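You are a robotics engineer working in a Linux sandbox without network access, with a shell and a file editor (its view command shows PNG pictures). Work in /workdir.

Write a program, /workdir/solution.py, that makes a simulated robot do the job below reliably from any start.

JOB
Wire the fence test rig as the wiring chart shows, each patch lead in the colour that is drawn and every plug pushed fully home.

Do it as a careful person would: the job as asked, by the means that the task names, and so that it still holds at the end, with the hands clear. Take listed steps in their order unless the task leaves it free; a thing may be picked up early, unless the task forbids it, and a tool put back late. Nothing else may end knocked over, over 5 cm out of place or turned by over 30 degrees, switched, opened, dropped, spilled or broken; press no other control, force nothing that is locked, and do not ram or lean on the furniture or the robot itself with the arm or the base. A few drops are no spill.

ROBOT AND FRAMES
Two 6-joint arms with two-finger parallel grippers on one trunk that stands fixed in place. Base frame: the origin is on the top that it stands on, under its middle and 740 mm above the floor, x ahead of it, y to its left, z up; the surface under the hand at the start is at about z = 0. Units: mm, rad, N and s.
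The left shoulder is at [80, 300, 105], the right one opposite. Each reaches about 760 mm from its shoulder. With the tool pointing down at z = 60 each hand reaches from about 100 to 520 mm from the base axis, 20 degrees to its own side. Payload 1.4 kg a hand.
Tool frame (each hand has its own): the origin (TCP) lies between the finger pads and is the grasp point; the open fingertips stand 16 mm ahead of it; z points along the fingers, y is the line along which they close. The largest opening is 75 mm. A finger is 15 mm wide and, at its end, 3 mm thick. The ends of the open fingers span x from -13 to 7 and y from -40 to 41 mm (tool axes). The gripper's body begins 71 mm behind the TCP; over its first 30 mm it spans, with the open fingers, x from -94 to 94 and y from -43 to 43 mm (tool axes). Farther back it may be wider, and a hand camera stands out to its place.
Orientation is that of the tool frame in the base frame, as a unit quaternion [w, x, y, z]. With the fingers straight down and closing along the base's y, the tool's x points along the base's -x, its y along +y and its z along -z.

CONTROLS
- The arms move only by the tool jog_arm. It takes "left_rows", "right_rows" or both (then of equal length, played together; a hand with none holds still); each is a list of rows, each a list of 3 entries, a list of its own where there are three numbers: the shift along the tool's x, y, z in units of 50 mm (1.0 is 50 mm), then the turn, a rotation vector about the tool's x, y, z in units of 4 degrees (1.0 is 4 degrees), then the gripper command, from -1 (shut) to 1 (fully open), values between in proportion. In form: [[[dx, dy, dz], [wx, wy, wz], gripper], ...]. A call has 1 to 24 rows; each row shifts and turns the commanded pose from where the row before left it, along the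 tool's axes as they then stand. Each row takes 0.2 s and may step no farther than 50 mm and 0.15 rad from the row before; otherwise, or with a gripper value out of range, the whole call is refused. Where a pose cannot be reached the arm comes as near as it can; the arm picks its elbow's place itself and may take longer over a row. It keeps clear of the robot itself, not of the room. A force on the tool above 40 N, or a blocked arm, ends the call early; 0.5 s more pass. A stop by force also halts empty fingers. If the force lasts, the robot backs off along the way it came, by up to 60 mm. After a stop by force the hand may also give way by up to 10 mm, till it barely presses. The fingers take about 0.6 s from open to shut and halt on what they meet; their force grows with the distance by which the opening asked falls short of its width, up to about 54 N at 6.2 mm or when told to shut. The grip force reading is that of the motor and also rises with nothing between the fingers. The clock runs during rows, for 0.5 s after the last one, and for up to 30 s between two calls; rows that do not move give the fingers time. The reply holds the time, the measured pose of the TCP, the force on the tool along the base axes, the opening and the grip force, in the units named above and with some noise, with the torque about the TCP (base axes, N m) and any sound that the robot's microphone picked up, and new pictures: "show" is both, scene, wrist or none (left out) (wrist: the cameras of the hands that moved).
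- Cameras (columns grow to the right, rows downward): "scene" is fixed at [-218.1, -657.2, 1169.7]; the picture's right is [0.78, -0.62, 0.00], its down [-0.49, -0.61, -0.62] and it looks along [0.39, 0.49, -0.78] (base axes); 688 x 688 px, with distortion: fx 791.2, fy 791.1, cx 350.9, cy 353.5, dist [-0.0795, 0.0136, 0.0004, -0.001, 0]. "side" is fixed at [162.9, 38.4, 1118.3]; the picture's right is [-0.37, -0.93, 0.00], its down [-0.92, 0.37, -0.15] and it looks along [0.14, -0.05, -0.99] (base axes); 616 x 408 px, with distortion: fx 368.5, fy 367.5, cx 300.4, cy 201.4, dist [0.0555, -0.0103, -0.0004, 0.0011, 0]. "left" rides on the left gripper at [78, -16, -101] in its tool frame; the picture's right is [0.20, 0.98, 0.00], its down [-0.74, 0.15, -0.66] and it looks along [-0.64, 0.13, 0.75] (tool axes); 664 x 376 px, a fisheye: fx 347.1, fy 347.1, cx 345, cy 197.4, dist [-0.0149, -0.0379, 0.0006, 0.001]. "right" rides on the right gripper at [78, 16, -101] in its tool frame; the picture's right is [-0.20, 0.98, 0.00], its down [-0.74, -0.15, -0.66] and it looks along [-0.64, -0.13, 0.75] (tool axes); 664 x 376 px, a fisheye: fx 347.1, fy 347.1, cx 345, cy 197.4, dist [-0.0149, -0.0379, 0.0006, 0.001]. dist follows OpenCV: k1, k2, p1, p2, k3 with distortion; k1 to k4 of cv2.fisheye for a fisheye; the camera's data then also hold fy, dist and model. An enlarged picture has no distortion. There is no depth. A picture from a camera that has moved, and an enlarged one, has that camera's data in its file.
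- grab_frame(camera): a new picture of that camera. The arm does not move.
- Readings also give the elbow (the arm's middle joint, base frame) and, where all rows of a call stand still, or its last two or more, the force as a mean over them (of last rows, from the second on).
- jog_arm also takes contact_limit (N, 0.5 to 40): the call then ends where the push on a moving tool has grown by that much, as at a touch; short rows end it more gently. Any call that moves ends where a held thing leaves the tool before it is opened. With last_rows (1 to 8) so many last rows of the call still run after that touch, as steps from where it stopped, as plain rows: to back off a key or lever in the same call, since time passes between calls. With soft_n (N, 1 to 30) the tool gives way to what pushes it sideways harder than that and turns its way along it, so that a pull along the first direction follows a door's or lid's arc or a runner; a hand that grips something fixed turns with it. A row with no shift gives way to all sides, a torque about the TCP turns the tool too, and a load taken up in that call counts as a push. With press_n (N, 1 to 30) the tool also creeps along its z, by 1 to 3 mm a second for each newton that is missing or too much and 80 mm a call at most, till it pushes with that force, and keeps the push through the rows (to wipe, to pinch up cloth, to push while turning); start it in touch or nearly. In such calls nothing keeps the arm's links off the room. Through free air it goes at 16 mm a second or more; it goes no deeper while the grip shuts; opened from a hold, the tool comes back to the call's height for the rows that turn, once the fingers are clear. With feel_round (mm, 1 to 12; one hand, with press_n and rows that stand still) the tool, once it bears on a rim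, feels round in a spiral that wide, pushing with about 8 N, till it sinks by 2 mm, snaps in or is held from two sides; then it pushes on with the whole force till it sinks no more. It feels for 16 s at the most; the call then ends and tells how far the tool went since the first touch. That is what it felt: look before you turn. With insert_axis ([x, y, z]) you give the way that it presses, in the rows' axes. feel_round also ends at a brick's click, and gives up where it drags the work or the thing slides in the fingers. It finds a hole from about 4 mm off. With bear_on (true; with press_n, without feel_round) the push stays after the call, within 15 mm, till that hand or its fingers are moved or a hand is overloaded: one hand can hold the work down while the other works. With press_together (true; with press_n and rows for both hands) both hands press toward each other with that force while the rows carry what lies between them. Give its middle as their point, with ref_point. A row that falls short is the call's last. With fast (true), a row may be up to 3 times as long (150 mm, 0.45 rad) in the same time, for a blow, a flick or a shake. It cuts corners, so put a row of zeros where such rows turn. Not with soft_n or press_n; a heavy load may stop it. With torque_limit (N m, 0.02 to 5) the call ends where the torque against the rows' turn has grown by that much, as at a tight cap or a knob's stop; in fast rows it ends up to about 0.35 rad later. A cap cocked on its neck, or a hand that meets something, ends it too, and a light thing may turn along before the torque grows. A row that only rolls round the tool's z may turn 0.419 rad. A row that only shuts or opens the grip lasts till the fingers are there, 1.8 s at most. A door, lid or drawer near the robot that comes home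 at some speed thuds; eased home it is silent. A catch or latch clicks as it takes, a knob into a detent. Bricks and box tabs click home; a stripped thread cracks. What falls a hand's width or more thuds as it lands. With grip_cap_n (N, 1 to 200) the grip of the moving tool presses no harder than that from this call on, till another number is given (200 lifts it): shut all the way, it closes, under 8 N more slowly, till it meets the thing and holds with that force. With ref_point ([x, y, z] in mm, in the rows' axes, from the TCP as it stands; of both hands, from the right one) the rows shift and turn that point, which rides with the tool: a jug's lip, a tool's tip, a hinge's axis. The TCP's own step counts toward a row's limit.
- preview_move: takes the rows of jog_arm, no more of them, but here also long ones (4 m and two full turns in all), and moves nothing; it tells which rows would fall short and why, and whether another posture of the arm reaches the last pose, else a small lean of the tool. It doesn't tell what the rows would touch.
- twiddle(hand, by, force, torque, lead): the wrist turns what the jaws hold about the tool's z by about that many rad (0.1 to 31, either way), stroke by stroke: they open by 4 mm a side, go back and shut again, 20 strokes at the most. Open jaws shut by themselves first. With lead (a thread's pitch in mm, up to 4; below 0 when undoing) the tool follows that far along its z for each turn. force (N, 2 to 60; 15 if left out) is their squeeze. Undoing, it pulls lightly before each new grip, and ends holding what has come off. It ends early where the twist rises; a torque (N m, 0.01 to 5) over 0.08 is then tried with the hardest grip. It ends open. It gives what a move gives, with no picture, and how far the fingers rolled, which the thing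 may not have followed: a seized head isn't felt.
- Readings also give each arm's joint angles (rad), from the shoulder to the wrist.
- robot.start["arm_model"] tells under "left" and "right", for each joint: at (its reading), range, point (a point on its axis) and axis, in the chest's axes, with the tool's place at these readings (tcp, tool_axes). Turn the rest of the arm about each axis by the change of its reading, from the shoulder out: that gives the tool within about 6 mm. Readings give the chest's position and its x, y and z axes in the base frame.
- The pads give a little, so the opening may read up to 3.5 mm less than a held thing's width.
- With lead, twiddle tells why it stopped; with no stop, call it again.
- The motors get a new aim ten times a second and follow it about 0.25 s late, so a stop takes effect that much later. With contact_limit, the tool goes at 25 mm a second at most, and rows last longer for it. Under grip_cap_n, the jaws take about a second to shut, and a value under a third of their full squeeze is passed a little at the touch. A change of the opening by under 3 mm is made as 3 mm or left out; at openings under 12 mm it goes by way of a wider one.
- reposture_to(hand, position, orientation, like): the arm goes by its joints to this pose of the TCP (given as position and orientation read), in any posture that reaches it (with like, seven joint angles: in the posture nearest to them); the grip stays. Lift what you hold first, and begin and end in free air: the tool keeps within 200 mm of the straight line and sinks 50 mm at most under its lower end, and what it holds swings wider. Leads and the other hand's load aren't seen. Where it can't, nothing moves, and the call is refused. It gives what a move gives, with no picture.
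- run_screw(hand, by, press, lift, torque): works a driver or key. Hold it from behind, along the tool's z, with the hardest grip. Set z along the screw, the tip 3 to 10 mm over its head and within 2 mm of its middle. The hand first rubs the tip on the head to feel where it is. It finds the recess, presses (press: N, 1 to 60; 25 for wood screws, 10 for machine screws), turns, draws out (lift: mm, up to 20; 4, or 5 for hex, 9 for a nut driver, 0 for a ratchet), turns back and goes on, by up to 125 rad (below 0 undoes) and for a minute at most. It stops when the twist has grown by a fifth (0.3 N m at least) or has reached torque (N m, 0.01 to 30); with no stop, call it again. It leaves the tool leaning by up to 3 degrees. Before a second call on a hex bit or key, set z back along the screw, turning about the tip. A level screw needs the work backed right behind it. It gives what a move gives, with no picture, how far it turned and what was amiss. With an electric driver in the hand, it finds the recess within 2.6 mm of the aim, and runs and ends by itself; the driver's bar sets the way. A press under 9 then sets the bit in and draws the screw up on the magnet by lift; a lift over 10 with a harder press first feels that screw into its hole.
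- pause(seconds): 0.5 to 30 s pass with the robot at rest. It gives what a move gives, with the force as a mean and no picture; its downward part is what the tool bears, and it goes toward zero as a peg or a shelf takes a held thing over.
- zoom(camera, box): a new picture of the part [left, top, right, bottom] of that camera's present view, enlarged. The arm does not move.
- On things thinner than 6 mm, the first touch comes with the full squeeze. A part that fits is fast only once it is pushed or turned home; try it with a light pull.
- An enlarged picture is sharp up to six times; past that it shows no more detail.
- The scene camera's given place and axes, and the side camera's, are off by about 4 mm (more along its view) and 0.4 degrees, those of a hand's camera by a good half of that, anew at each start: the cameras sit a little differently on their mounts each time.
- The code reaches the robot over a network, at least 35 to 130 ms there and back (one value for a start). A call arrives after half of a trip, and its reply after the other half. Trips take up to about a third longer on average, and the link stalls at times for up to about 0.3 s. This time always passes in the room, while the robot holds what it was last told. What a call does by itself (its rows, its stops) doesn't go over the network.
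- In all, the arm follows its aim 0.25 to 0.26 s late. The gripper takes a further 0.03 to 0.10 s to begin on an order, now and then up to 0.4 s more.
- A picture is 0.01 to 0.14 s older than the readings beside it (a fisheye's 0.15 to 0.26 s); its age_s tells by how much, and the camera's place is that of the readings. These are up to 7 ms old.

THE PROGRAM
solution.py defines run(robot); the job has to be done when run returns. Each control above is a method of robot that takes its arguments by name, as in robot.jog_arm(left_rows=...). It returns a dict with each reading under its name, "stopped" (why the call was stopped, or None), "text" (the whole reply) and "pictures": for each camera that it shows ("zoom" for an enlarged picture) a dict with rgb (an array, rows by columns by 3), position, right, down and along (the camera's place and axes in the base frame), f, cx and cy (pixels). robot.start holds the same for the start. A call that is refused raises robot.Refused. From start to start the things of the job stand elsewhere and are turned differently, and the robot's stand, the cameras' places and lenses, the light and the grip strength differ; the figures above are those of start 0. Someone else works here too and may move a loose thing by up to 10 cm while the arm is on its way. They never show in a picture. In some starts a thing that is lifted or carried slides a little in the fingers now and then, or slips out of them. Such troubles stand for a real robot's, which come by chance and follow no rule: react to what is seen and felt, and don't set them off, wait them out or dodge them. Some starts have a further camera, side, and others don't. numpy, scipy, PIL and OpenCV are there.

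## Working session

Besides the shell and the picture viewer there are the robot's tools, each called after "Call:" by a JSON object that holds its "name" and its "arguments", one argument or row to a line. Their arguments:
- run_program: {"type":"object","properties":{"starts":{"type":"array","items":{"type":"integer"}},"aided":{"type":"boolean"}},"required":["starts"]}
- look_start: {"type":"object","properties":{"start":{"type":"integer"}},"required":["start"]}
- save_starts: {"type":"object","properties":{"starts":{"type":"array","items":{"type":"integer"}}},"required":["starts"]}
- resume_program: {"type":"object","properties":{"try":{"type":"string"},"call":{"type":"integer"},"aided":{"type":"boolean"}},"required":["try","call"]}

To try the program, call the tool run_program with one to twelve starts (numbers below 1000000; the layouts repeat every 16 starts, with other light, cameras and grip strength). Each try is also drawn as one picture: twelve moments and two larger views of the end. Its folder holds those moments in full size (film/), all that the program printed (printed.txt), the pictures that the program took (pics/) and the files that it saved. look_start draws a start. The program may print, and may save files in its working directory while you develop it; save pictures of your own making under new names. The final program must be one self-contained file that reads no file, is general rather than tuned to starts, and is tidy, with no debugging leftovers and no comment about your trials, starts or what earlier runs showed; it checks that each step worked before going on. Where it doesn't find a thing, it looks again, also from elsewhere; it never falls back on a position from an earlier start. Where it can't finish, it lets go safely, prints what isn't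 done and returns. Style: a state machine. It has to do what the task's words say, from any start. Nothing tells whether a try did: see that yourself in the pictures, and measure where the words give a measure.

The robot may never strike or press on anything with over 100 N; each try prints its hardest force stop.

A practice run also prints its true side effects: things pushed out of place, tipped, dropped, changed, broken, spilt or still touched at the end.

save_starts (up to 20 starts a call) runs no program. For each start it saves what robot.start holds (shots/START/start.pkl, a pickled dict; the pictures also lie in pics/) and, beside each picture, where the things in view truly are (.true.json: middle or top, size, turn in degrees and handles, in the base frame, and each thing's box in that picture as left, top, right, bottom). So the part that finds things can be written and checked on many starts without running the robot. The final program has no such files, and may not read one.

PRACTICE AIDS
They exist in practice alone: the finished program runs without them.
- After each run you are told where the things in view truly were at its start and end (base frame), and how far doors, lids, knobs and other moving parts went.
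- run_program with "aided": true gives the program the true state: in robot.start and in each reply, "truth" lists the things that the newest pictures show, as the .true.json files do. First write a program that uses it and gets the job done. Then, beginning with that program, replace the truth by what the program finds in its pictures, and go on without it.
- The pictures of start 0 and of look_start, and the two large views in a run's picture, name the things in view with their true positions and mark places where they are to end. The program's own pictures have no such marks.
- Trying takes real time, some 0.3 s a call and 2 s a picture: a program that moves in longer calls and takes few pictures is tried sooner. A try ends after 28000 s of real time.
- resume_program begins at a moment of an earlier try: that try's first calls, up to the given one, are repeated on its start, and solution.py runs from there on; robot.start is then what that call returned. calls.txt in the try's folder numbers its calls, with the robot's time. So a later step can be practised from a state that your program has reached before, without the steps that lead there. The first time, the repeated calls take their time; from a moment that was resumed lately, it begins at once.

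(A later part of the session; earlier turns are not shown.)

```bash
cd /workdir; cat src/m3_bench.py src/m6_leads.py
```

```text
# ---------------------------------------------------------------- the bench and the leads on it

COLOURS = ('red', 'black', 'green', 'yellow')
PLUG_RADIUS, BODY_HALF, PIN_END, RELIEF_END = 7.5, 13.5, 28.5, 21.5  # from the middle of the plug's body
REST_HEIGHT = 6.9  # of a plug's axis when it lies on the bench
CABLE_LENGTH = 353.


@dataclasses.dataclass(eq=False)
class Plug:
    """A plug's pose: the middle of its body, and axes whose first one points along the pin."""
    colour: str
    position: np.ndarray
    axes: np.ndarray
    score: float = 0.

    @property
    def heading(self):
        return math.atan2(self.axes[1, 0], self.axes[0, 0])

    def at(self, along):
        return self.position + along * self.axes[:, 0]

    def around(self, along, across):
        """A level grid of points about the plug."""
        return self.position + box_corners(along, across, (0.,)) @ turn(UP * self.heading).T

    def into(self, origin, axes):
        return Plug(self.colour, (self.position - origin) @ axes, axes.T @ self.axes, self.score)

    def out_of(self, origin, axes):
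        return Plug(self.colour, origin + axes @ self.position, axes @ self.axes, self.score)


def arm_capsules(calibration, hand, q):
    """An arm as capsules (end, end, radius): pedestal, upper arm, forearm, wrist, gripper, fingers, camera."""
    tcp, tool, _, points = calibration.links(hand, q)
    return [(points[0] * [1, 1, 0], points[1], 55.), (points[1], points[2], 50.), (points[2], points[3], 48.),
            (points[3], points[5], 55.), (points[5], tcp + tool @ [-35, 0, -70], 75.),
            (tcp + tool @ [-35, 0, -70], tcp, 45.), (tcp + tool @ [-20, 0, -115], tcp + tool @ [90, 0, -110], 35.)]


FOOT = np.array([65., 128., 42.])  # half sizes and height of the room that an arm's foot takes
POLE = [(0 * UP, 25 * UP, 55.), (0 * UP, 1200 * UP, 22.)]  # capsules: the foot and the shaft of the robot's mast


def segment_gap(a0, a1, b0, b1):
    """Least distance between segments (broadcasts over leading axes)."""
    u, v, w = a1 - a0, b1 - b0, a0 - b0
    uu, uv, vv, uw, vw = [(p * q).sum(-1) for p, q in ((u, u), (u, v), (v, v), (u, w), (v, w))]
    s = np.clip((uv * vw - vv * uw) / np.maximum(uu * vv - uv * uv, 1e-6), 0, 1)
    t = np.clip((uv * s + vw) / np.maximum(vv, 1e-6), 0, 1)
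    s = np.clip((uv * t - uw) / np.maximum(uu, 1e-6), 0, 1)
    return np.linalg.norm(w + s[..., None] * u - t[..., None] * v, axis=-1)


def likeness(rgb):
    """How much each pixel looks like each colour of lead, from 0 to 1; rgb is 1 for the bare bench."""
    tints = colour_maps(rgb * 140.)
    maps = {colour: np.clip((tint - 0.2) / 0.6, 0, 1) for colour, tint in tints.items()}
    maps['red'] = maps['red'] * (1 - np.clip(tints['yellow'] - 0.4, 0, 1))
    maps['black'] = np.clip((0.74 - rgb.max(-1)) / 0.26, 0, 1) * (1 - np.maximum.reduce(list(maps.values())))
    return maps


class Bench:
    """The bench from above at 1 mm a cell, pieced together from views; the robot is at the bottom."""
    FAR, LEFT, SHAPE, HEIGHT = 730., 688., (672, 1408), 5.
    COARSE = 16

    def __init__(self, calibration, filled):
        self.calibration, self.filled = calibration, filled
        self.rgb = np.ones(self.SHAPE + (3,), np.float32)
        self.quality = np.zeros(self.SHAPE, np.float32)
        self.maps, self.sighted = likeness(self.rgb), []
        depth, along = calibration.rig.to_rig(self.grid(self.COARSE))[..., 0], calibration.rig.along(self.grid(self.COARSE))
        self.interest = np.where((depth > -250) & (depth < 0) & (along > -160) & (along < 830), 1., 0.4 * (depth < 70))

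    @classmethod
    def cell(cls, points):
        return np.stack([cls.LEFT - points[..., 1], cls.FAR - points[..., 0]], -1)

    @classmethod
    def place(cls, rows, columns):
        return np.stack([cls.FAR - rows, cls.LEFT - columns, np.full(rows.shape, cls.HEIGHT)], -1)

    @classmethod
    def grid(cls, step):
        return cls.place(*np.mgrid[:cls.SHAPE[0] // step, :cls.SHAPE[1] // step] * step + (step - 1) / 2)

    def in_zone(self, points):
        """Whether points lie on the bench, before the boxes or beside them."""
        depth, along = self.calibration.rig.to_rig(points)[..., 0], self.calibration.rig.along(points)
        return (along > -BENCH[1, 1]) & (along < -BENCH[0, 1]) & (depth < np.where((along < -30) | (along > 715), BENCH[1, 0], -2))

    def out_of_sight(self, view, points):
        """Whether a box, a seated plug or an arm stands between a view and these points."""
        rig = self.calibration.rig
        blocked = sample(view.hidden_by_hand(0.012).astype(np.float32), view.pixels(points), 1.) > 0
        origin = rig.to_rig(view.origin)
        rays = rig.to_rig(points) - origin + 1e-9
        for low, high in obstacles(self.filled):
            near, far = (low - 2 - origin) / rays, (high + 2 - origin) / rays
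            blocked |= np.minimum(near, far).max(-1) < np.minimum(np.maximum(near, far).min(-1), 1.)
        for hand in HANDS:
            capsules = arm_capsules(self.calibration, hand, view.postures[hand])
            foot = capsules[0][0]
            blocked |= (np.abs(points - foot)[..., :2] < [48, 112]).all(-1)
            for a, b, radius in capsules[:3] + POLE[:1] if hand == view.hand else capsules:
                blocked |= segment_gap(view.origin, points, a, b) < radius
        return blocked

    def worth(self, view, step):
        """How well a view shows each cell of a coarser grid: 0 where hidden, more for near and steep."""
        points = self.grid(step)
        rays = points - view.origin
        distance = np.linalg.norm(rays, axis=-1)
        steepness = -rays[..., 2] / distance
        shown = (steepness > 0.45) & view.shows(points, 4) & self.in_zone(points)
        shown[shown] = ~self.out_of_sight(view, points[shown])
        return np.where(shown, steepness ** 2 * 300. / distance, 0.).astype(np.float32)

    def add(self, view):
        """Takes in a view: its plugs, and its pixels where they are the best so far."""
        quality = cv2.resize(self.worth(view, 4), self.SHAPE[::-1], interpolation=cv2.INTER_NEAREST)
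        valid = cv2.erode((quality > 0).astype(np.uint8), np.ones((3, 3), np.uint8))
        if valid.sum() < 5000:
            return
        rgb, (rows, columns) = np.ones_like(self.rgb), np.nonzero(valid)
        seen = sample(view.rgb, view.pixels(self.place(rows, columns)))
        rgb[rows, columns] = seen / np.median(seen, 0)
        grey = cv2.resize(rgb.min(-1) * valid, None, fx=0.25, fy=0.25, interpolation=cv2.INTER_AREA)
        light = cv2.morphologyEx(grey, cv2.MORPH_CLOSE, np.ones((11, 11), np.uint8))
        light = blur(light, 1.5) / np.maximum(blur((light > 0).astype(np.float32), 1.5), 0.01)
        rgb /= np.maximum(cv2.resize(light, self.SHAPE[::-1]), 0.45)[..., None]
        rgb[valid == 0] = 1.
        inside = np.minimum(cv2.distanceTransform(valid, cv2.DIST_L2, 3), 25.) / 25.
        quality = blur(quality, 3.) * inside
        for colour, image in likeness(rgb).items():
            for plug in self.detect(colour, image):
                whole = (sample(valid, self.cell(plug.around(np.arange(-27, 14, 4), (-4, 0, 4)))) > 0).mean() > 0.85
                if whole and unit(view.origin - plug.position)[2] > 0.58:
                    self.sighted.append((float(sample(quality, self.cell(plug.position))), plug))
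        better = quality > self.quality
        self.rgb[better], self.quality[better] = rgb[better], quality[better]
        self.maps = likeness(self.rgb)

    def forget(self, shape=None, margin=0.):
        """Drops what is known of the bench round a shape, or of all of it."""
        def stale(points):
            return np.full(points.shape[:-1], True) if shape is None else beyond(points, shape) < margin

        cells = cv2.resize(stale(self.grid(4)).astype(np.uint8), self.SHAPE[::-1], interpolation=cv2.INTER_NEAREST) > 0
        self.rgb[cells], self.quality[cells] = 1., 0.
        self.sighted = [(quality, plug) for quality, plug in self.sighted if not stale(plug.position)]
        self.maps = likeness(self.rgb)

    def correct(self, plug):
        """Puts a plug that was measured from close by in the place of its sightings."""
        self.sighted = [(1., Plug(plug.colour, plug.position, turn(UP * plug.heading), 1.4))] + [
            entry for entry in self.sighted if entry[1].colour != plug.colour
            or (np.abs((entry[1].position - plug.position) @ plug.axes)[:2] > [34, 13]).any()]

    def expect(self, shape):
        """Marks a shape as worth a close look."""
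        self.interest[beyond(self.grid(self.COARSE), shape) < 45] = 1.

    def value(self, colour, points):
        return sample(self.maps[colour], self.cell(points))

    def clutter(self, points):
        """1 where a lead lies, 0 on the bare bench, in between where unseen."""
        unseen = sample(self.quality, self.cell(points)) == 0
        return np.maximum.reduce([self.value(colour, points) for colour in COLOURS] + [0.4 * unseen])

    @classmethod
    def detect(cls, colour, image):
        """The plugs in a map of one colour."""
        parts = [(box_corners(np.arange(-11, 12, 2), (-5, -2.5, 0, 2.5, 5)), 1.),  # body
                 (box_corners(np.arange(-28, -15, 2), (-1.5, 0, 1.5)), 0.35),  # strain relief and cable
                 (box_corners(np.arange(-10, 11, 4), (-12, 12)), -0.3),  # beside the body
                 (box_corners((-21, -19, 19, 21), (-7, 7)), -0.3),  # off its corners
                 (box_corners((19, 21, 23, 26, 29, 32, 35), (-3, 0, 3)), -0.25)]  # round the bare pin
        thick = cv2.distanceTransform((blur(image, 1.) > 0.5).astype(np.uint8), cv2.DIST_L2, 5)
        rows, columns = np.nonzero((thick[::2, ::2] > 4.2) & (cv2.dilate(thick, np.ones((31, 31)))[::2, ::2] < 17))
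        if not len(rows):
            return []
        places = np.stack([cls.FAR - 2. * rows, cls.LEFT - 2. * columns], 1)
        headings = np.radians(np.arange(0, 360, 7.5))
        spin = np.array([turn(UP * heading)[:2, :2].T for heading in headings])

        def rate(at):
            return sum(weight * sample(image, cls.cell(at[:, None, None] + part @ spin)).mean(-1)
                       for part, weight in parts)

        scores = np.vstack([rate(places[k:k + 200]) for k in range(0, len(places), 200)])
        found = []
        while scores.max() > 0.8 and len(found) < 16:
            index, way = np.unravel_index(scores.argmax(), scores.shape)
            near = (np.linalg.norm(places - places[index], axis=1) < 5)[:, None] & (
                np.abs(wrap(headings - headings[way])) < 0.3)
            weights = np.exp((scores - scores.max()) / 0.02) * near
            heading = np.angle((weights.sum(0) * np.exp(1j * headings)).sum())
            middle = weights.sum(1) @ places / weights.sum()
            found.append(Plug(colour, np.r_[middle, REST_HEIGHT], turn(UP * heading), float(scores.max())))
            local = (places - middle) @ spin[way].T
            scores[(np.abs(local[:, 0]) < 24) & (np.abs(local[:, 1]) < 11)] = 0
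        return found

    def plugs(self, colour):
        """The loose plugs of one colour, each as its best view showed it."""
        found = []
        for quality, plug in sorted(self.sighted, key=lambda entry: -entry[1].score - 0.3 * entry[0]):
            outdone = quality < 0.65 * sample(self.quality, self.cell(plug.position)) and plug.score < 1.2
            if plug.colour == colour and not outdone and not any(
                    (np.abs((plug.position - other.position) @ other.axes)[:2] < [34, 13]).all() for other in found):
                found.append(plug)
        return found

    def trace(self, colour, start, heading, goals, step=5., beam=400):
        """Follows a cable from a point. Gives (cost, path) or None for each goal: (point, heading, looseness)."""
        others = np.maximum.reduce([self.maps[c] for c in COLOURS if c != colour])
        width = cv2.distanceTransform((self.maps[colour] > 0.5).astype(np.uint8), cv2.DIST_L2, 3)
        price = 1 - np.clip(blur(self.maps[colour], 1.) * 1.25, 0, 1) + 0.04 * np.clip(width - 4, 0, 5)
        price = np.minimum(price, 1 - 0.65 * cv2.dilate(others, np.ones((3, 3))))
        price = np.where(self.quality > 0, price, 0.3).astype(np.float32) * 2.5
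        bends = np.radians([-24, -16, -10, -5, 0, 5, 10, 16, 24])
        paths, angle, bend = np.array(start, float)[None, None, :2], np.array([heading]), np.zeros(1)
        cost, results = np.zeros(1), [None] * len(goals)
        for count in range(1, int(1.2 * CABLE_LENGTH / step)):
            parent, choice = np.divmod(np.arange(len(cost) * len(bends)), len(bends))
            angle, smooth = angle[parent] + bends[choice], bend[parent]
            move = step * np.stack([np.cos(angle), np.sin(angle)], 1)
            ends = paths[parent, -1] + move
            cost = (cost[parent] + 2. * bends[choice] ** 2 + 4. * (bends[choice] - smooth) ** 2
                    + (sample(price, self.cell(ends), 1.) + sample(price, self.cell(ends - move / 2), 1.)) / 2)
            order = np.argsort(cost)
            state = np.round(np.c_[ends / 3., angle / 0.2]).astype(np.int64)[order] @ [1 << 24, 1 << 12, 1]
            keep = order[np.sort(np.unique(state, return_index=True)[1])[:beam]]
            paths = np.concatenate([paths[parent[keep]], ends[keep, None]], 1)
            angle, cost, bend = angle[keep], cost[keep], (0.6 * smooth + 0.4 * bends[choice])[keep]
            for index, (point, arrival, looseness) in enumerate(goals):
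                gap = np.linalg.norm(paths[:, -1] - point[:2], axis=1) / looseness
                misses = (gap / 4) ** 2 + (wrap(angle - arrival) / 0.4) ** 2 / looseness
                total = cost + misses + ((count * step - CABLE_LENGTH) / 22) ** 2 / looseness
                best = total.argmin()
                if gap[best] < 14 and (results[index] is None or total[best] < results[index][0]):
                    results[index] = (float(total[best]), paths[best])
        return results


# ---------------------------------------------------------------- pairing the plugs

@dataclasses.dataclass(eq=False)
class Lead:
    """Each end is a loose Plug or a socket's name; the cable turns anticlockwise from the first to the second."""
    colour: str
    ends: list
    path: np.ndarray = None

    @property
    def loose(self):
        return [k for k, end in enumerate(self.ends) if isinstance(end, Plug)]

    @property
    def outline(self):
        """Points along the cable and the loose plugs."""
        parts = [self.ends[k].around(np.arange(-RELIEF_END, PIN_END + 1, 5), (-3, 3)) for k in self.loose]
        if self.path is None:
            return np.vstack(parts + [self.ends[k].around(np.arange(-150, -25, 5), (0,)) for k in self.loose])
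        return np.vstack(parts + [np.c_[self.path, np.zeros(len(self.path))]])


HALF_LOOP = np.array([  # half of a lead at rest, from its pin's tip on; measured from between the two plugs
    (28., 25.), (0., 25.), (-25., 26.), (-55., 28.), (-85., 31.), (-115., 34.), (-145., 32.), (-170., 22.), (-183., 7.)])
LOOP = np.c_[np.vstack([HALF_LOOP, HALF_LOOP[::-1] * [1, -1]]), np.full(2 * len(HALF_LOOP), REST_HEIGHT)]


def resting(colour, middle, heading):
    """A lead that lies as its cable wants to: a U with the plugs side by side."""
    axes = turn(UP * heading)
    points = middle * [1, 1, 0] + LOOP @ axes.T
    return Lead(colour, [Plug(colour, points[k], axes) for k in (1, -2)], points[2:-2, :2])


def end_point(rig, end):
    """Where the cable leaves a loose plug, or the plug in a socket."""
    return end.at(-RELIEF_END) if isinstance(end, Plug) else rig.socket(end) - 35 * rig.axes[:, 0]


def pairings(bench, colour, plugs, known, all_seen):
    """Ways to join two ends by a cable, as (cost, Lead): by tracing it, as they were joined before, or by default."""
    rig, options = bench.calibration.rig, []
    begun = [(wire[:2], wire[k]) for wire in CHART for k in (0, 1)
             if wire[2] == colour and wire[k] in bench.filled and wire[1 - k] not in bench.filled]

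    def as_before(ends):
        moved = [sum(((a.position - b.position) ** 2).sum() for a, b in zip(ends, lead.ends) if isinstance(a, Plug))
                 for lead in known if all(isinstance(b, Plug) if isinstance(a, Plug) else a == b for a, b in zip(ends, lead.ends))]
        return 6. + min(moved, default=1e5) / 15. ** 2

    for index, plug in enumerate(plugs):
        others = plugs[index + 1:]
        goals = [(end_point(rig, other), other.heading, 1.) for other in others]
        goals += [(end_point(rig, name) + 12 * rig.axes[:, 0], rig.heading, 4.) for _, name in begun]
        traces = bench.trace(colour, end_point(rig, plug), plug.heading + math.pi, goals) if goals else []
        for other, trace in zip(others, traces):
            cost, path = trace or (99., None)
            if cost < 40:
                steps = np.diff(path, axis=0)
                clockwise = wrap(np.diff(np.arctan2(steps[:, 1], steps[:, 0]))).sum() < 0
            else:
                clockwise, path = (other.position - plug.position) @ (plug.axes + other.axes)[:, 1] > 0, None
            ends = [other, plug] if clockwise else [plug, other]
            last_pair = 19. if all_seen and len(plugs) == 2 and not begun else 99.
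            options.append((min(cost, last_pair, as_before(ends), as_before(ends[::-1])), Lead(colour, ends, path)))
        for (names, name), trace in zip(begun, traces[len(others):]):
            cost, path = trace or (99., None)
            within = np.linalg.norm(end_point(rig, plug) - end_point(rig, name)) < CABLE_LENGTH + 10
            ends = [each if each == name else plug for each in names]
            options.append((min(cost, as_before(ends), 18. + cost / 50 if within and all_seen else 99.),
                            Lead(colour, ends, path if cost < 40 else None)))
    return options


def find_leads(bench, colour, known):
    """The leads of one colour that still have a loose end."""
    wires = [wire for wire in CHART if wire[2] == colour]
    missing = sum(name not in bench.filled for wire in wires for name in wire[:2])
    untouched = sum(not set(wire) & set(bench.filled) for wire in wires)
    plugs = sorted(bench.plugs(colour), key=lambda plug: -plug.score)[:missing + 2] if missing else []
    options = pairings(bench, colour, plugs, [lead for lead in known if lead.colour == colour], len(plugs) == missing)
    options = [(22. - cost - 10 * sum(max(0., 1.1 - lead.ends[k].score) for k in lead.loose), lead)
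               for cost, lead in options]

    def best(rest, room):
        if not rest:
            return 0., []
        gain, lead = rest[0]
        left = room - (len(lead.loose) == 2)
        more, leads = best([option for option in rest[1:] if not set(option[1].ends) & set(lead.ends)], left)
        return max((gain + more if left >= 0 else -1., [lead] + leads), best(rest[1:], room), key=lambda way: way[0])

    return best([option for option in options if option[0] > 0], untouched)[1]
```

```bash
cd /workdir; cat src/m7_plan.py
```

```text
# ---------------------------------------------------------------- poses and ways for a hand with a plug

PLUGGING_TILT = math.radians(40.)  # of the fingers, so that the hand stays clear of the boxes
HANGING_TILT, HANGING_HEIGHT = math.radians(100.), 460.  # of a hand from which a whole lead hangs
PICK_OPENING, DROP_OPENING, HOVER = 27., 40., 27.
SEATED = 15.  # depth of the pin in a socket
LONGEST_SPAN = 262.  # between a lead's plugs; beyond it one drags the other


@dataclasses.dataclass(frozen=True)
class Grip:
    """How a lying plug is taken: the fingers lean toward its pin or, if backward, toward its cable."""
    hand: str
    tilt: float = PLUGGING_TILT
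    backward: bool = False

    def heading(self, plug):
        return plug.heading + math.pi * self.backward

    def pose(self, plug, lift=0.8):
        """Tool pose round the plug, with the fingertips that far above its underside."""
        rot = tool_axes(self.heading(plug), self.tilt)
        position = plug.position - level(self.heading(plug)) * (3. + 8. * self.tilt / PLUGGING_TILT)
        position[2] += lift - REST_HEIGHT - (rot @ FINGERTIP)[2]
        return position, rot


GRIPS = [Grip(hand, tilt, backward) for backward in (False, True) for tilt in (PLUGGING_TILT, 0.35, 0.) for hand in HANDS]


@dataclasses.dataclass
class Move:
    """Takes one end of a lead to a socket, or to a spot on the bench.

    With a flight, the whole lead is hoisted by that end and laid down again as `landing`.
    With a piece, it is that piece of its cable that is drawn to the spot.
    """
    lead: Lead
    end: int
    grip: Grip
    socket: str = None
    spot: Plug = None
    flight: list = None
    landing: Lead = None
    piece: Plug = None

    @property
    def plug(self):
        return self.lead.ends[self.end]


def holding_pose(held, position, heading):
    """Tool pose that holds a plug level, with its middle at a position."""
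    pin = held.axes[:, 0]
    up = unit(np.cross(pin, [0., 1., 0.]))
    up *= -np.sign(up[2])
    rot = turn(UP * heading) @ np.array([pin, np.cross(up, pin), up])
    return position - rot @ held.position, rot


def plugging_pose(held, rig, hole, offset):
    """Tool pose with the held pin's tip at an offset (rig axes) from a hole."""
    return holding_pose(held, hole + rig.axes @ (np.array(offset, float) - [PIN_END, 0., 0.]), rig.heading)


def unfolding(grip, lead, end, top, swing):
    """Places of the hand as it opens a lead's U like a book and then draws it up over the point `top`."""
    start, flat = grip.pose(lead.ends[end])[0], np.array([1., 1., 0.])
    outline = lead.outline
    fold = (outline[np.linalg.norm(outline - start, axis=1).argmax()] - start) * flat * swing
    return [start + 22 * UP, start + 0.16 * fold + 85 * UP, start + 0.45 * fold + 165 * UP,
            0.8 * (start + 0.72 * fold) * flat + 0.2 * top * flat + 240 * UP,
            0.4 * (start + 0.9 * fold) * flat + 0.6 * top * flat + 340 * UP,
            top * flat + 410 * UP, top * flat + HANGING_HEIGHT * UP]


def flight(cell, grip, places, heading):
    """Joint positions, one a row, through these places from the bench upward; None if there is no room.

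    The hand starts with that heading; as it rises it turns away from its shoulder and tips the plug up.
    """
    shoulder, path = cell.calibration.chains[grip.hand].points[0], []
    q = cell.reach(grip.hand, places[0], tool_axes(heading, grip.tilt), 14., 0.)
    for place in eased(places, 30.) if q is not None else []:
        outward = math.atan2(place[1] - shoulder[1], place[0] - shoulder[0])
        rot = tool_axes(heading + np.interp(place[2], (60., 300.), (0., wrap(outward - heading))),
                        np.interp(place[2], (40., 380.), (grip.tilt, HANGING_TILT)))
        q = cell.follow(grip.hand, q, place, rot, min(15., place[2] / 8 - 2.))
        if q is None:
            return None
        path.append(q)
    return path or None


def eased(places, pace):
    """Points along a line through these places, with the steps growing to that pace and shrinking again."""
    lengths = np.r_[0., np.cumsum(np.linalg.norm(np.diff(places, axis=0), axis=1))]
    shares = np.linspace(0., 1., math.ceil(1.7 * lengths[-1] / pace) + 4)
    shares = shares - 0.8 * np.sin(2 * math.pi * shares) / (2 * math.pi)
    return np.stack([np.interp(shares * lengths[-1], lengths, column) for column in np.transpose(places)], 1)


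def arch(rig, wire):
    """Roughly where the cable of a finished wire will lie."""
    left, right = SOCKETS[wire[0]][0], SOCKETS[wire[1]][0]
    angles = np.linspace(0., math.pi, 41)
    across = (left + right) / 2 - (right - left) / 2 * np.cos(angles)
    depth = np.interp(right - left, (79., 147., 222.), (188., 170., 142.))
    return rig.to_base(np.stack([-depth * np.abs(np.sin(angles)) ** 0.6, -across, 0 * across], 1))


# ---------------------------------------------------------------- choosing the next move

def cramp(gap):
    """The cost of laying a lead that close to something, counted in moves."""
    return (np.maximum(55. - gap, 0.) / 22.) ** 3


class Planner:
    """Chooses the next move, so that no cable is ever laid over a loose lead or lifted by one.

    A lead is wired only when it lies on top, near its sockets, and nothing else lies where its cable
    will sweep. Leads that are in the way are first hoisted and laid aside, the topmost first.
    """
    PATIENCE = 7  # leads laid aside in a row before the rules are waived

    def __init__(self, cell, bench):
        self.cell, self.bench = cell, bench
        self.setbacks, self.laid, self.graspable = [], [], {}

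    @property
    def rig(self):
        return self.cell.calibration.rig

    def troubles(self, plug):
        """How often an attempt on the plug that lies here has failed."""
        return sum(np.linalg.norm(place - plug.position) < 18 for place in self.setbacks)

    @property
    def finished(self):
        return [wire for wire in CHART if set(wire[:2]) <= set(self.cell.filled)]

    def snag(self, points):
        """The cost of a plug that comes to lie at these points, if that is on or under a finished wire."""
        cables = np.vstack([arch(self.rig, wire) for wire in self.finished] + [np.full(3, 1e4)])
        return 3. * np.exp(-(cKDTree(cables[:, :2]).query(points[..., :2])[0] / 30.) ** 2)

    def hemming(self, wire):
        """The cost of the open wires that will have finished ones before both their sockets, once this one is done."""
        done, cost = self.finished + [wire], 0.
        for other in [other for other in CHART if other not in done]:
            before = [{each for each in done if SOCKETS[each[0]][0] < SOCKETS[name][0] < SOCKETS[each[1]][0]}
                      for name in other[:2]]
            cost += 0.8 if before[0] & before[1] else 4. * all(before)
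        return cost

    def assign(self, leads):
        """The wire for each lead: the one it has begun, else the least way from where it lies."""
        wires = {}
        for colour in COLOURS:
            free = [wire for wire in CHART if wire[2] == colour and not set(wire) & set(self.cell.filled)]
            fresh = [lead for lead in leads if lead.colour == colour and len(lead.loose) == 2]
            wires.update(zip(fresh, min(itertools.permutations(free, len(fresh)), key=lambda order: sum(
                abs(self.rig.along(end.position) - SOCKETS[name][0]) ** 1.3
                for lead, wire in zip(fresh, order) for end, name in zip(lead.ends, wire)))))
        for lead in leads:
            if len(lead.loose) == 1:
                wires[lead] = next(wire for wire in CHART if lead.ends[1 - lead.loose[0]] in wire)
        return wires

    def hindrance(self, plug):
        """The cost of what lies across a plug or where the fingers have to go, and of earlier failures."""
        sides = [self.bench.clutter(plug.around(np.arange(-22, 19, 2), (side * 14, side * 16))) for side in (-1, 1)]
        top = plug.around(np.arange(-12, 11, 1), (-1.5, 0, 1.5))
        across = max(self.bench.value(colour, top).reshape(-1, 3).mean(1).max()
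                     for colour in COLOURS if colour != plug.colour)
        return (2. * np.clip(2 * across - 0.7, 0, 1) + 0.5 * min(side.max() for side in sides) ** 2
                + 0.5 * sum(side.mean() for side in sides) + 0.7 * self.troubles(plug))

    def covers(self, lead, leads):
        """Where other cables lie over this lead: {that lead, or None for a wired one: points}."""
        found, newest = {}, any(np.linalg.norm(lead.outline - place, axis=1).min() < 12 for place in self.laid)
        if lead.path is not None:
            points = np.linspace(lead.path[:-1], lead.path[1:], 5, endpoint=False).reshape(-1, 2)
            own = self.bench.value(lead.colour, points)
            for colour in COLOURS:
                hidden = points[self.bench.value(colour, points) > np.maximum(own + 0.15, 0.5)]
                for other in [other for other in leads if other.colour == colour and other is not lead]:
                    tree = cKDTree(other.outline[:, :2])
                    if colour == lead.colour:
                        found[other] = points[tree.query(points)[0] < 3.]
                    else:
                        near = tree.query(hidden)[0] < 9.
                        found[other], hidden = hidden[near], hidden[~near]
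                if len(hidden) > 1 and not newest and any(SOCKETS[name][1] == colour for name in self.cell.filled):
                    found[None] = hidden
        return {other: points for other, points in found.items() if len(points)}

    # -------- what the hands can do

    def can_grasp(self, grip, plug):
        key = (grip, len(self.cell.filled), *np.round(np.r_[plug.position, 100 * plug.heading]))
        if key not in self.graspable:
            position, rot = grip.pose(plug)
            self.graspable[key] = all(self.cell.reach(grip.hand, position + UP * rise, rot, PICK_OPENING, 3.) is not None
                                      for rise in (0., HOVER))
        return self.graspable[key]

    def plugging(self, lead, end, socket):
        """The move that takes this end straight to a socket, or None."""
        plug, hole = lead.ends[end], self.rig.socket(socket)
        for grip in map(Grip, HANDS if plug.position[1] + hole[1] > 0 else HANDS[::-1]):
            held = plug.into(*grip.pose(plug))
            if self.can_grasp(grip, plug) and all(
                    self.cell.reach(grip.hand, *plugging_pose(held, self.rig, hole, (depth, 0, 0)), 14., 1.) is not None
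                    for depth in (-12., SEATED)):
                return Move(lead, end, grip, socket)
        return None

    def aftermath(self, lead, end, wire):
        """The lead with that end plugged in, its other plug turned by the cable; None if it lies unfit for that."""
        way, rig, socket = 2 * end - 1, self.rig, wire[end]
        plug, other = lead.ends[end], lead.ends[1 - end]
        outward = way * (SOCKETS[socket][0] - rig.along(plug.position))
        depths = [-rig.to_rig(each.position)[0] for each in (plug, other)]
        if (outward < -35 or way * (rig.along(plug.position) - rig.along(other.position)) < 12
                or way * (SOCKETS[socket][0] - rig.along(other.at(-RELIEF_END))) < 22
                or np.linalg.norm(end_point(rig, socket) - end_point(rig, other)) > LONGEST_SPAN
                or max(abs(wrap(each.heading - rig.heading)) for each in lead.ends) > 1.2):
            return None
        shove = np.clip(0.4 * (depths[0] - 50) - 0.22 * outward, 0., min(47., max(depths[1] - 45., 0.)))
        position = other.position + rig.axes @ [0.85 * shove, way * shove, 0.]
        heading = rig.heading + way * np.clip(0.005 * outward + 0.006 * (depths[0] - 45), 0., 1.2)
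        if rig.to_rig(position)[0] > -75 and any(abs(SOCKETS[name][0] - rig.along(position)) < 50 for name in self.cell.filled):
            return None
        return Lead(lead.colour, [socket, Plug(lead.colour, position, turn(UP * heading))][::-way])

    def first_plugging(self, lead, end, wire):
        """The move that begins a wire with that end, if the other end can follow; or None."""
        after = self.aftermath(lead, end, wire)
        self.cell.filled.append(wire[end])
        second = after and self.plugging(after, 1 - end, wire[1 - end])
        self.cell.filled.pop()
        return second and self.plugging(lead, end, wire[end])

    def spots(self, along, heading):
        """Places on the bench for a single plug, the clear ones near that distance along the rig first."""
        spots = []
        for depth, shift in itertools.product(range(55, 220, 12), range(-72, 73, 12)):
            spot = Plug('', self.rig.to_base([-depth, -along - shift, REST_HEIGHT]), turn(UP * heading))
            near = self.bench.clutter(spot.around(np.arange(-24, 31, 2), np.arange(-14, 15, 2))).mean()
            wide = self.bench.clutter(spot.around(np.arange(-45, 41, 3), np.arange(-27, 28, 3))).mean()
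            before = min([99.] + [abs(along + shift - SOCKETS[name][0]) for name in self.cell.filled])
            spots.append((300 * near + 100 * wide + 0.15 * abs(shift) + 0.05 * abs(depth - 110)
                          + 30 * (before < 30 and depth < 110) + 20 * self.troubles(spot), spot))
        costs = [cost for cost, _ in spots] + 13 * self.snag(np.array([spot.position for _, spot in spots]))
        return [spots[k][1] for k in np.argsort(costs)]

    def shifting(self, lead, end, socket):
        """The move that lays a begun lead's loose plug before its socket, turned as the cable wants; or None."""
        grips = [grip for grip in GRIPS if self.can_grasp(grip, lead.ends[end])]
        heading = self.rig.heading + 0.0035 * (SOCKETS[lead.ends[1 - end]][0] - SOCKETS[socket][0])
        for spot in self.spots(SOCKETS[socket][0], heading)[:60] if grips else []:
            for grip in grips:
                if self.can_grasp(grip, spot) and self.plugging(Lead(lead.colour, [spot]), 0, socket):
                    return Move(lead, end, grip, spot=spot)
        return None

    def tugging(self, lead, end):
        """The move that draws a plug that cannot be gripped back by its cable, or None."""
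        plug, path = lead.ends[end], np.zeros((0, 2)) if lead.path is None else lead.path
        path = path[::-1] if len(path) and np.linalg.norm(path[0] - end_point(self.rig, plug)[:2]) > 15 else path
        for grip, k in itertools.product(GRIPS, range(7, min(30, len(path) - 1), 2)):
            ahead = path[k - 1] - path[k + 1]
            piece = Plug(lead.colour, np.r_[path[k], REST_HEIGHT], turn(UP * math.atan2(ahead[1], ahead[0])))
            spot = Plug(lead.colour, piece.at(-35.) - 30 * self.rig.axes[:, 0], piece.axes)
            if (self.bench.clutter(piece.around(np.arange(-14, 11, 2), (-13, -10, -7, 7, 10, 13))).max() < 0.5
                    and not self.troubles(piece) and self.can_grasp(grip, piece) and self.can_grasp(grip, spot)):
                return Move(lead, end, grip, spot=spot, piece=piece)
        return None

    def hoists(self, lead, covers):
        """Ways to hoist a lead, the best first: (end, grip, flight up, place at the top)."""
        pinned = np.vstack(list(covers.values())).mean(0) if covers else None

        def cost(choice):
            end, grip = choice
            plug = lead.ends[end]
            near = 0. if pinned is None else -np.linalg.norm(plug.position[:2] - pinned) / 300
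            return self.hindrance(plug) + near + 3 * (grip.tilt < PLUGGING_TILT) + 6 * grip.backward

        for end, grip in sorted(itertools.product(lead.loose, GRIPS), key=cost):
            top = self.clear_of_boxes(lead.ends[1 - end].at(-40.) if pinned is None else np.r_[pinned, 0.])
            for swing in (1., 0.6, 0.2) if self.can_grasp(grip, lead.ends[end]) else ():
                places = unfolding(grip, lead, end, top * swing + (1 - swing) * self.clear_of_boxes(lead.ends[1 - end].position), swing)
                up = flight(self.cell, grip, places, grip.heading(lead.ends[end]))
                if up:
                    yield end, grip, up, places[-1]
                    break

    def clear_of_boxes(self, point, depth=110., beside=-110.):
        """The point, drawn back to that distance from the rig unless it lies beside the row of boxes."""
        if min(self.rig.along(point), SOCKETS['METER EARTH'][0] - self.rig.along(point)) < beside:
            return point
        return point - self.rig.axes[:, 0] * max(0., self.rig.to_rig(point)[0] + depth)

    def relaying(self, lead, hoist, landing):
        """The move that hoists a lead in that way and lays it down as `landing`, or None."""
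        (end, grip, up, top), spot = hoist, landing.ends[hoist[0]]
        if not (self.can_grasp(grip, spot) and all(
                any(self.can_grasp(Grip(hand), plug) for hand in HANDS) for plug in landing.ends)):
            return None
        for swing in (1., 0.6, 0.2):
            places = unfolding(grip, landing, end, landing.ends[1 - end].at(20.), swing)
            down = flight(self.cell, grip, places, grip.heading(spot))
            if down:
                corners = [self.clear_of_boxes(place, 110., -1e4) for place in (top, places[-1])]
                across = self.carrying(grip, up[-1], [top] + corners + [places[-1]])
                return across and Move(lead, end, grip, spot=spot, flight=up + across + down[::-1], landing=landing)
        return None

    def carrying(self, grip, q, places):
        """Joint positions that carry a hanging lead through these places, or None."""
        shoulder, path = self.cell.calibration.chains[grip.hand].points[0], []
        for place in eased(places, 36.):
            rot = tool_axes(math.atan2(place[1] - shoulder[1], place[0] - shoulder[0]), HANGING_TILT)
            q = self.cell.follow(grip.hand, q, place, rot, 15.)
            if q is None:
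                return None
            path.append(q)
        return path

    # -------- where a whole lead can be laid

    def sites(self, depths, alongs, headings):
        """Sites for a resting lead, with their outlines and the cost of fixed things and wired cables nearby."""
        grid = box_corners(depths, alongs, headings)
        middles, headings = self.rig.to_base(grid * [-1, -1, 0]), grid[:, 2] + self.rig.heading
        outlines = middles[:, None] + LOOP @ Rotation.from_rotvec(headings[:, None] * UP).inv().as_matrix()
        local, plugs = self.rig.to_rig(outlines)[..., :2], LOOP[:, 0] > -30
        gaps = [np.minimum(local - BENCH[0], BENCH[1] - local).min(-1) - 25 * plugs,
                outlines[..., 0] - (Bench.FAR - Bench.SHAPE[0]) + 15.]
        gaps += [np.linalg.norm(np.maximum(np.maximum(low[:2] - local, local - high[:2]), 0), axis=-1) - 15 * plugs
                 for low, high in obstacles(self.cell.filled)]
        gaps += [np.linalg.norm(outlines[..., :2] - foot[:2], axis=-1) - 25 - 70 * plugs
                 for foot in [0 * UP] + [chain.points[0] for chain in self.cell.calibration.chains.values()]]
        costs = cramp(np.min(gaps, axis=(0, 2))) + 0.25 * grid[:, 2] ** 2
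        costs += 0.7 * self.snag(outlines[:, [1, -2]]).sum(1)
        return middles, headings, outlines, costs

    def laying_aside(self, lead, wires, covers, reserved):
        """The move that lays a lead out of everything's way and outside the reserved shape, or None."""
        middles, headings, outlines, costs = self.sites(
            np.arange(-170., 331., 20.), np.arange(-180., 861., 20.), (-1.35, -0.9, -0.45, 0., 0.45, 0.9, 1.35))
        costs += cramp(beyond(outlines, reserved).min(1) + 5.)
        for other, wire in wires.items():
            if other is not lead:
                costs += cramp(cKDTree(other.outline[:, :2]).query(outlines[..., :2])[0].min(1))
                costs += np.clip(2. - beyond(outlines, arch(self.rig, wire)).min(1) / 30., 0., 1.)
        aside = np.linalg.norm(middles - self.berth(wires[lead]), axis=1)
        costs += np.clip(aside / 100. - 0.6, 0., 0.8) + aside / 1500.
        costs += 4. * (np.linalg.norm(middles - lead.ends[0].position / 2 - lead.ends[1].position / 2, axis=1) < 40)
        hoists = list(itertools.islice(self.hoists(lead, covers), 3))
        if not hoists:
            return self.tugging(lead, 0) or self.tugging(lead, 1)
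        for index in np.argsort(costs)[:400]:
            for hoist in hoists if costs[index] < 9. else []:
                move = self.relaying(lead, hoist, resting(lead.colour, middles[index], headings[index]))
                if move:
                    return move
        return None

    def berth(self, wire):
        """The best place for the plugs of a lead that is to be that wire."""
        return self.rig.to_base([-145., -(SOCKETS[wire[0]][0] + SOCKETS[wire[1]][0]) / 2, 0.])

    # -------- the choice

    def sweep(self, lead, end, wire):
        """Points round all that a lead's cable passes over as it is wired, that end first."""
        bulge = SOCKETS[wire[end]][0] + 32 * (2 * end - 1)
        return np.vstack([arch(self.rig, wire), lead.outline, self.rig.to_base([[-80, -bulge, 0], [-170, -bulge, 0]])])

    def in_way(self, lead, end, wire, landed, others):
        """Which of the other leads lie where this one will land or sweep, or under its finished cable."""
        points = np.vstack([other.outline for other in others] + [np.zeros((0, 3))])
        owners = [other for other in others for _ in other.outline]
        under, near = beyond(points, arch(self.rig, wire)), beyond(points, lead.outline)
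        if len(lead.loose) == 1:
            return {owners[k] for k in np.flatnonzero(under < 4)}
        swept = (beyond(points, self.sweep(lead, end, wire)) < 8) & ((under < 45) | (near > 12))
        return {owners[k] for k in np.flatnonzero((under < 18) | swept | landed & (near < 30))}

    def layouts(self, lead, wire):
        """Places near its sockets to which a lead could be moved: [(cost, how it would lie)]."""
        berth = self.berth(wire)
        middles, headings, _, costs = self.sites(
            np.arange(86., 255., 24.), self.rig.along(berth) + np.arange(-125., 126., 25.), (-0.4, 0., 0.4))
        costs += 0.3 + 0.2 * len(self.laid) + np.linalg.norm(middles - berth, axis=1) / 250.
        costs += sum(0.4 * (np.linalg.norm((middles - place)[:, :2], axis=1) < 50) for place in self.laid)
        return [(costs[k], resting(lead.colour, middles[k], headings[k])) for k in np.flatnonzero(costs < costs.min() + 3.5)]

    def plans(self, wires, covers):
        """Ways to finish one more wire, the cheapest first: (lead, wire, how it lies then, first end, leads to move)."""
        fresh = [lead for lead in wires if len(lead.loose) == 2]
        options = [(0., lead, wire, lead) for lead, wire in wires.items() if lead not in fresh]
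        for lead in fresh:
            options += [(cost, lead, wires[lead], layout) for cost, layout in self.layouts(lead, wires[lead])]
            options += [(0.3 * (wire != wires[lead]), lead, wire, lead) for wire in CHART if None not in covers[lead]
                        and wire[2] == lead.colour and not set(wire) & set(self.cell.filled)]
        plans = []
        for (cost, lead, wire, layout), end in itertools.product(options, (0, 1)):
            after = self.aftermath(layout, end, wire) if lead in fresh else None
            if after is not None:
                last = after.ends[1 - end]
                cost += self.hemming(wire) + self.snag(np.array([last.position, last.at(18.)])).max()
                cost += np.linalg.norm(end_point(self.rig, wire[end]) - end_point(self.rig, last)) / 2000
            elif lead.loose != [end]:
                continue
            movers = self.in_way(layout, end, wire, layout is not lead, [each for each in fresh if each is not lead])
            for _ in fresh:
                movers |= {top for each in movers | {lead} for top in covers[each] if top in fresh}
            if layout is not lead:
                plans.append((cost + len(movers | {lead}), lead, wire, layout, end, movers | {lead}))
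            elif lead not in movers:
                cost += self.hindrance(lead.ends[end]) + (0.5 * self.hindrance(lead.ends[1 - end]) if lead in fresh else -20.)
                plans.append((cost + len(movers), lead, wire, layout, end, movers))
        return [plan[1:] for plan in sorted(plans, key=lambda plan: plan[0])]

    def wiring(self, lead, end, wire):
        """The move that wires this end of a lead as it lies, or makes a begun lead's last plug fit for it."""
        if len(lead.loose) == 2:
            return self.first_plugging(lead, end, wire)
        socket = next(name for name in wire[:2] if name not in self.cell.filled)
        if self.troubles(lead.ends[end]) > 2:
            return self.tugging(lead, end) or self.shifting(lead, end, socket)
        return self.plugging(lead, end, socket) or self.shifting(lead, end, socket) or self.tugging(lead, end)

    def by_plan(self, wires, covers):
        """The first move of the best plan that can be carried out, or None."""
        hoists, stuck = {}, set()
        for lead, wire, layout, end, movers in self.plans(wires, covers):
            wiring = None if movers & stuck else self.wiring(layout, end, wire)
            if not wiring:
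                continue
            if not movers:
                return wiring
            if movers == {lead}:
                if lead not in hoists:
                    hoists[lead] = list(itertools.islice(self.hoists(lead, covers[lead]), 3))
                for move in filter(None, (self.relaying(lead, hoist, layout) for hoist in hoists[lead])):
                    return move
                if any(self.can_grasp(grip, layout.ends[k]) for k, grip, _, _ in hoists[lead]):
                    continue
            mover = min(movers, key=lambda each: (sum(map(len, covers[each].values())), each is lead))
            move = self.laying_aside(mover, wires, covers[mover], self.sweep(layout, end, wire))
            if move:
                return move
            stuck.add(mover)
        return None

    def by_force(self, wires, covers):
        """Any move that wires a lead as it lies, whatever is in its way; or None."""
        leads = sorted(wires, key=lambda lead: (len(lead.loose), len(covers[lead])))
        return next(filter(None, (self.wiring(lead, end, wires[lead]) for lead in leads for end in lead.loose)), None)

    def choose(self, leads):
        """The best next move, or None."""
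        wires, self.graspable = self.assign(leads), {}
        covers = {lead: self.covers(lead, leads) for lead in leads}
        first, second = (self.by_plan, self.by_force)[::1 if len(self.laid) < self.PATIENCE else -1]
        return first(wires, covers) or second(wires, covers)
```

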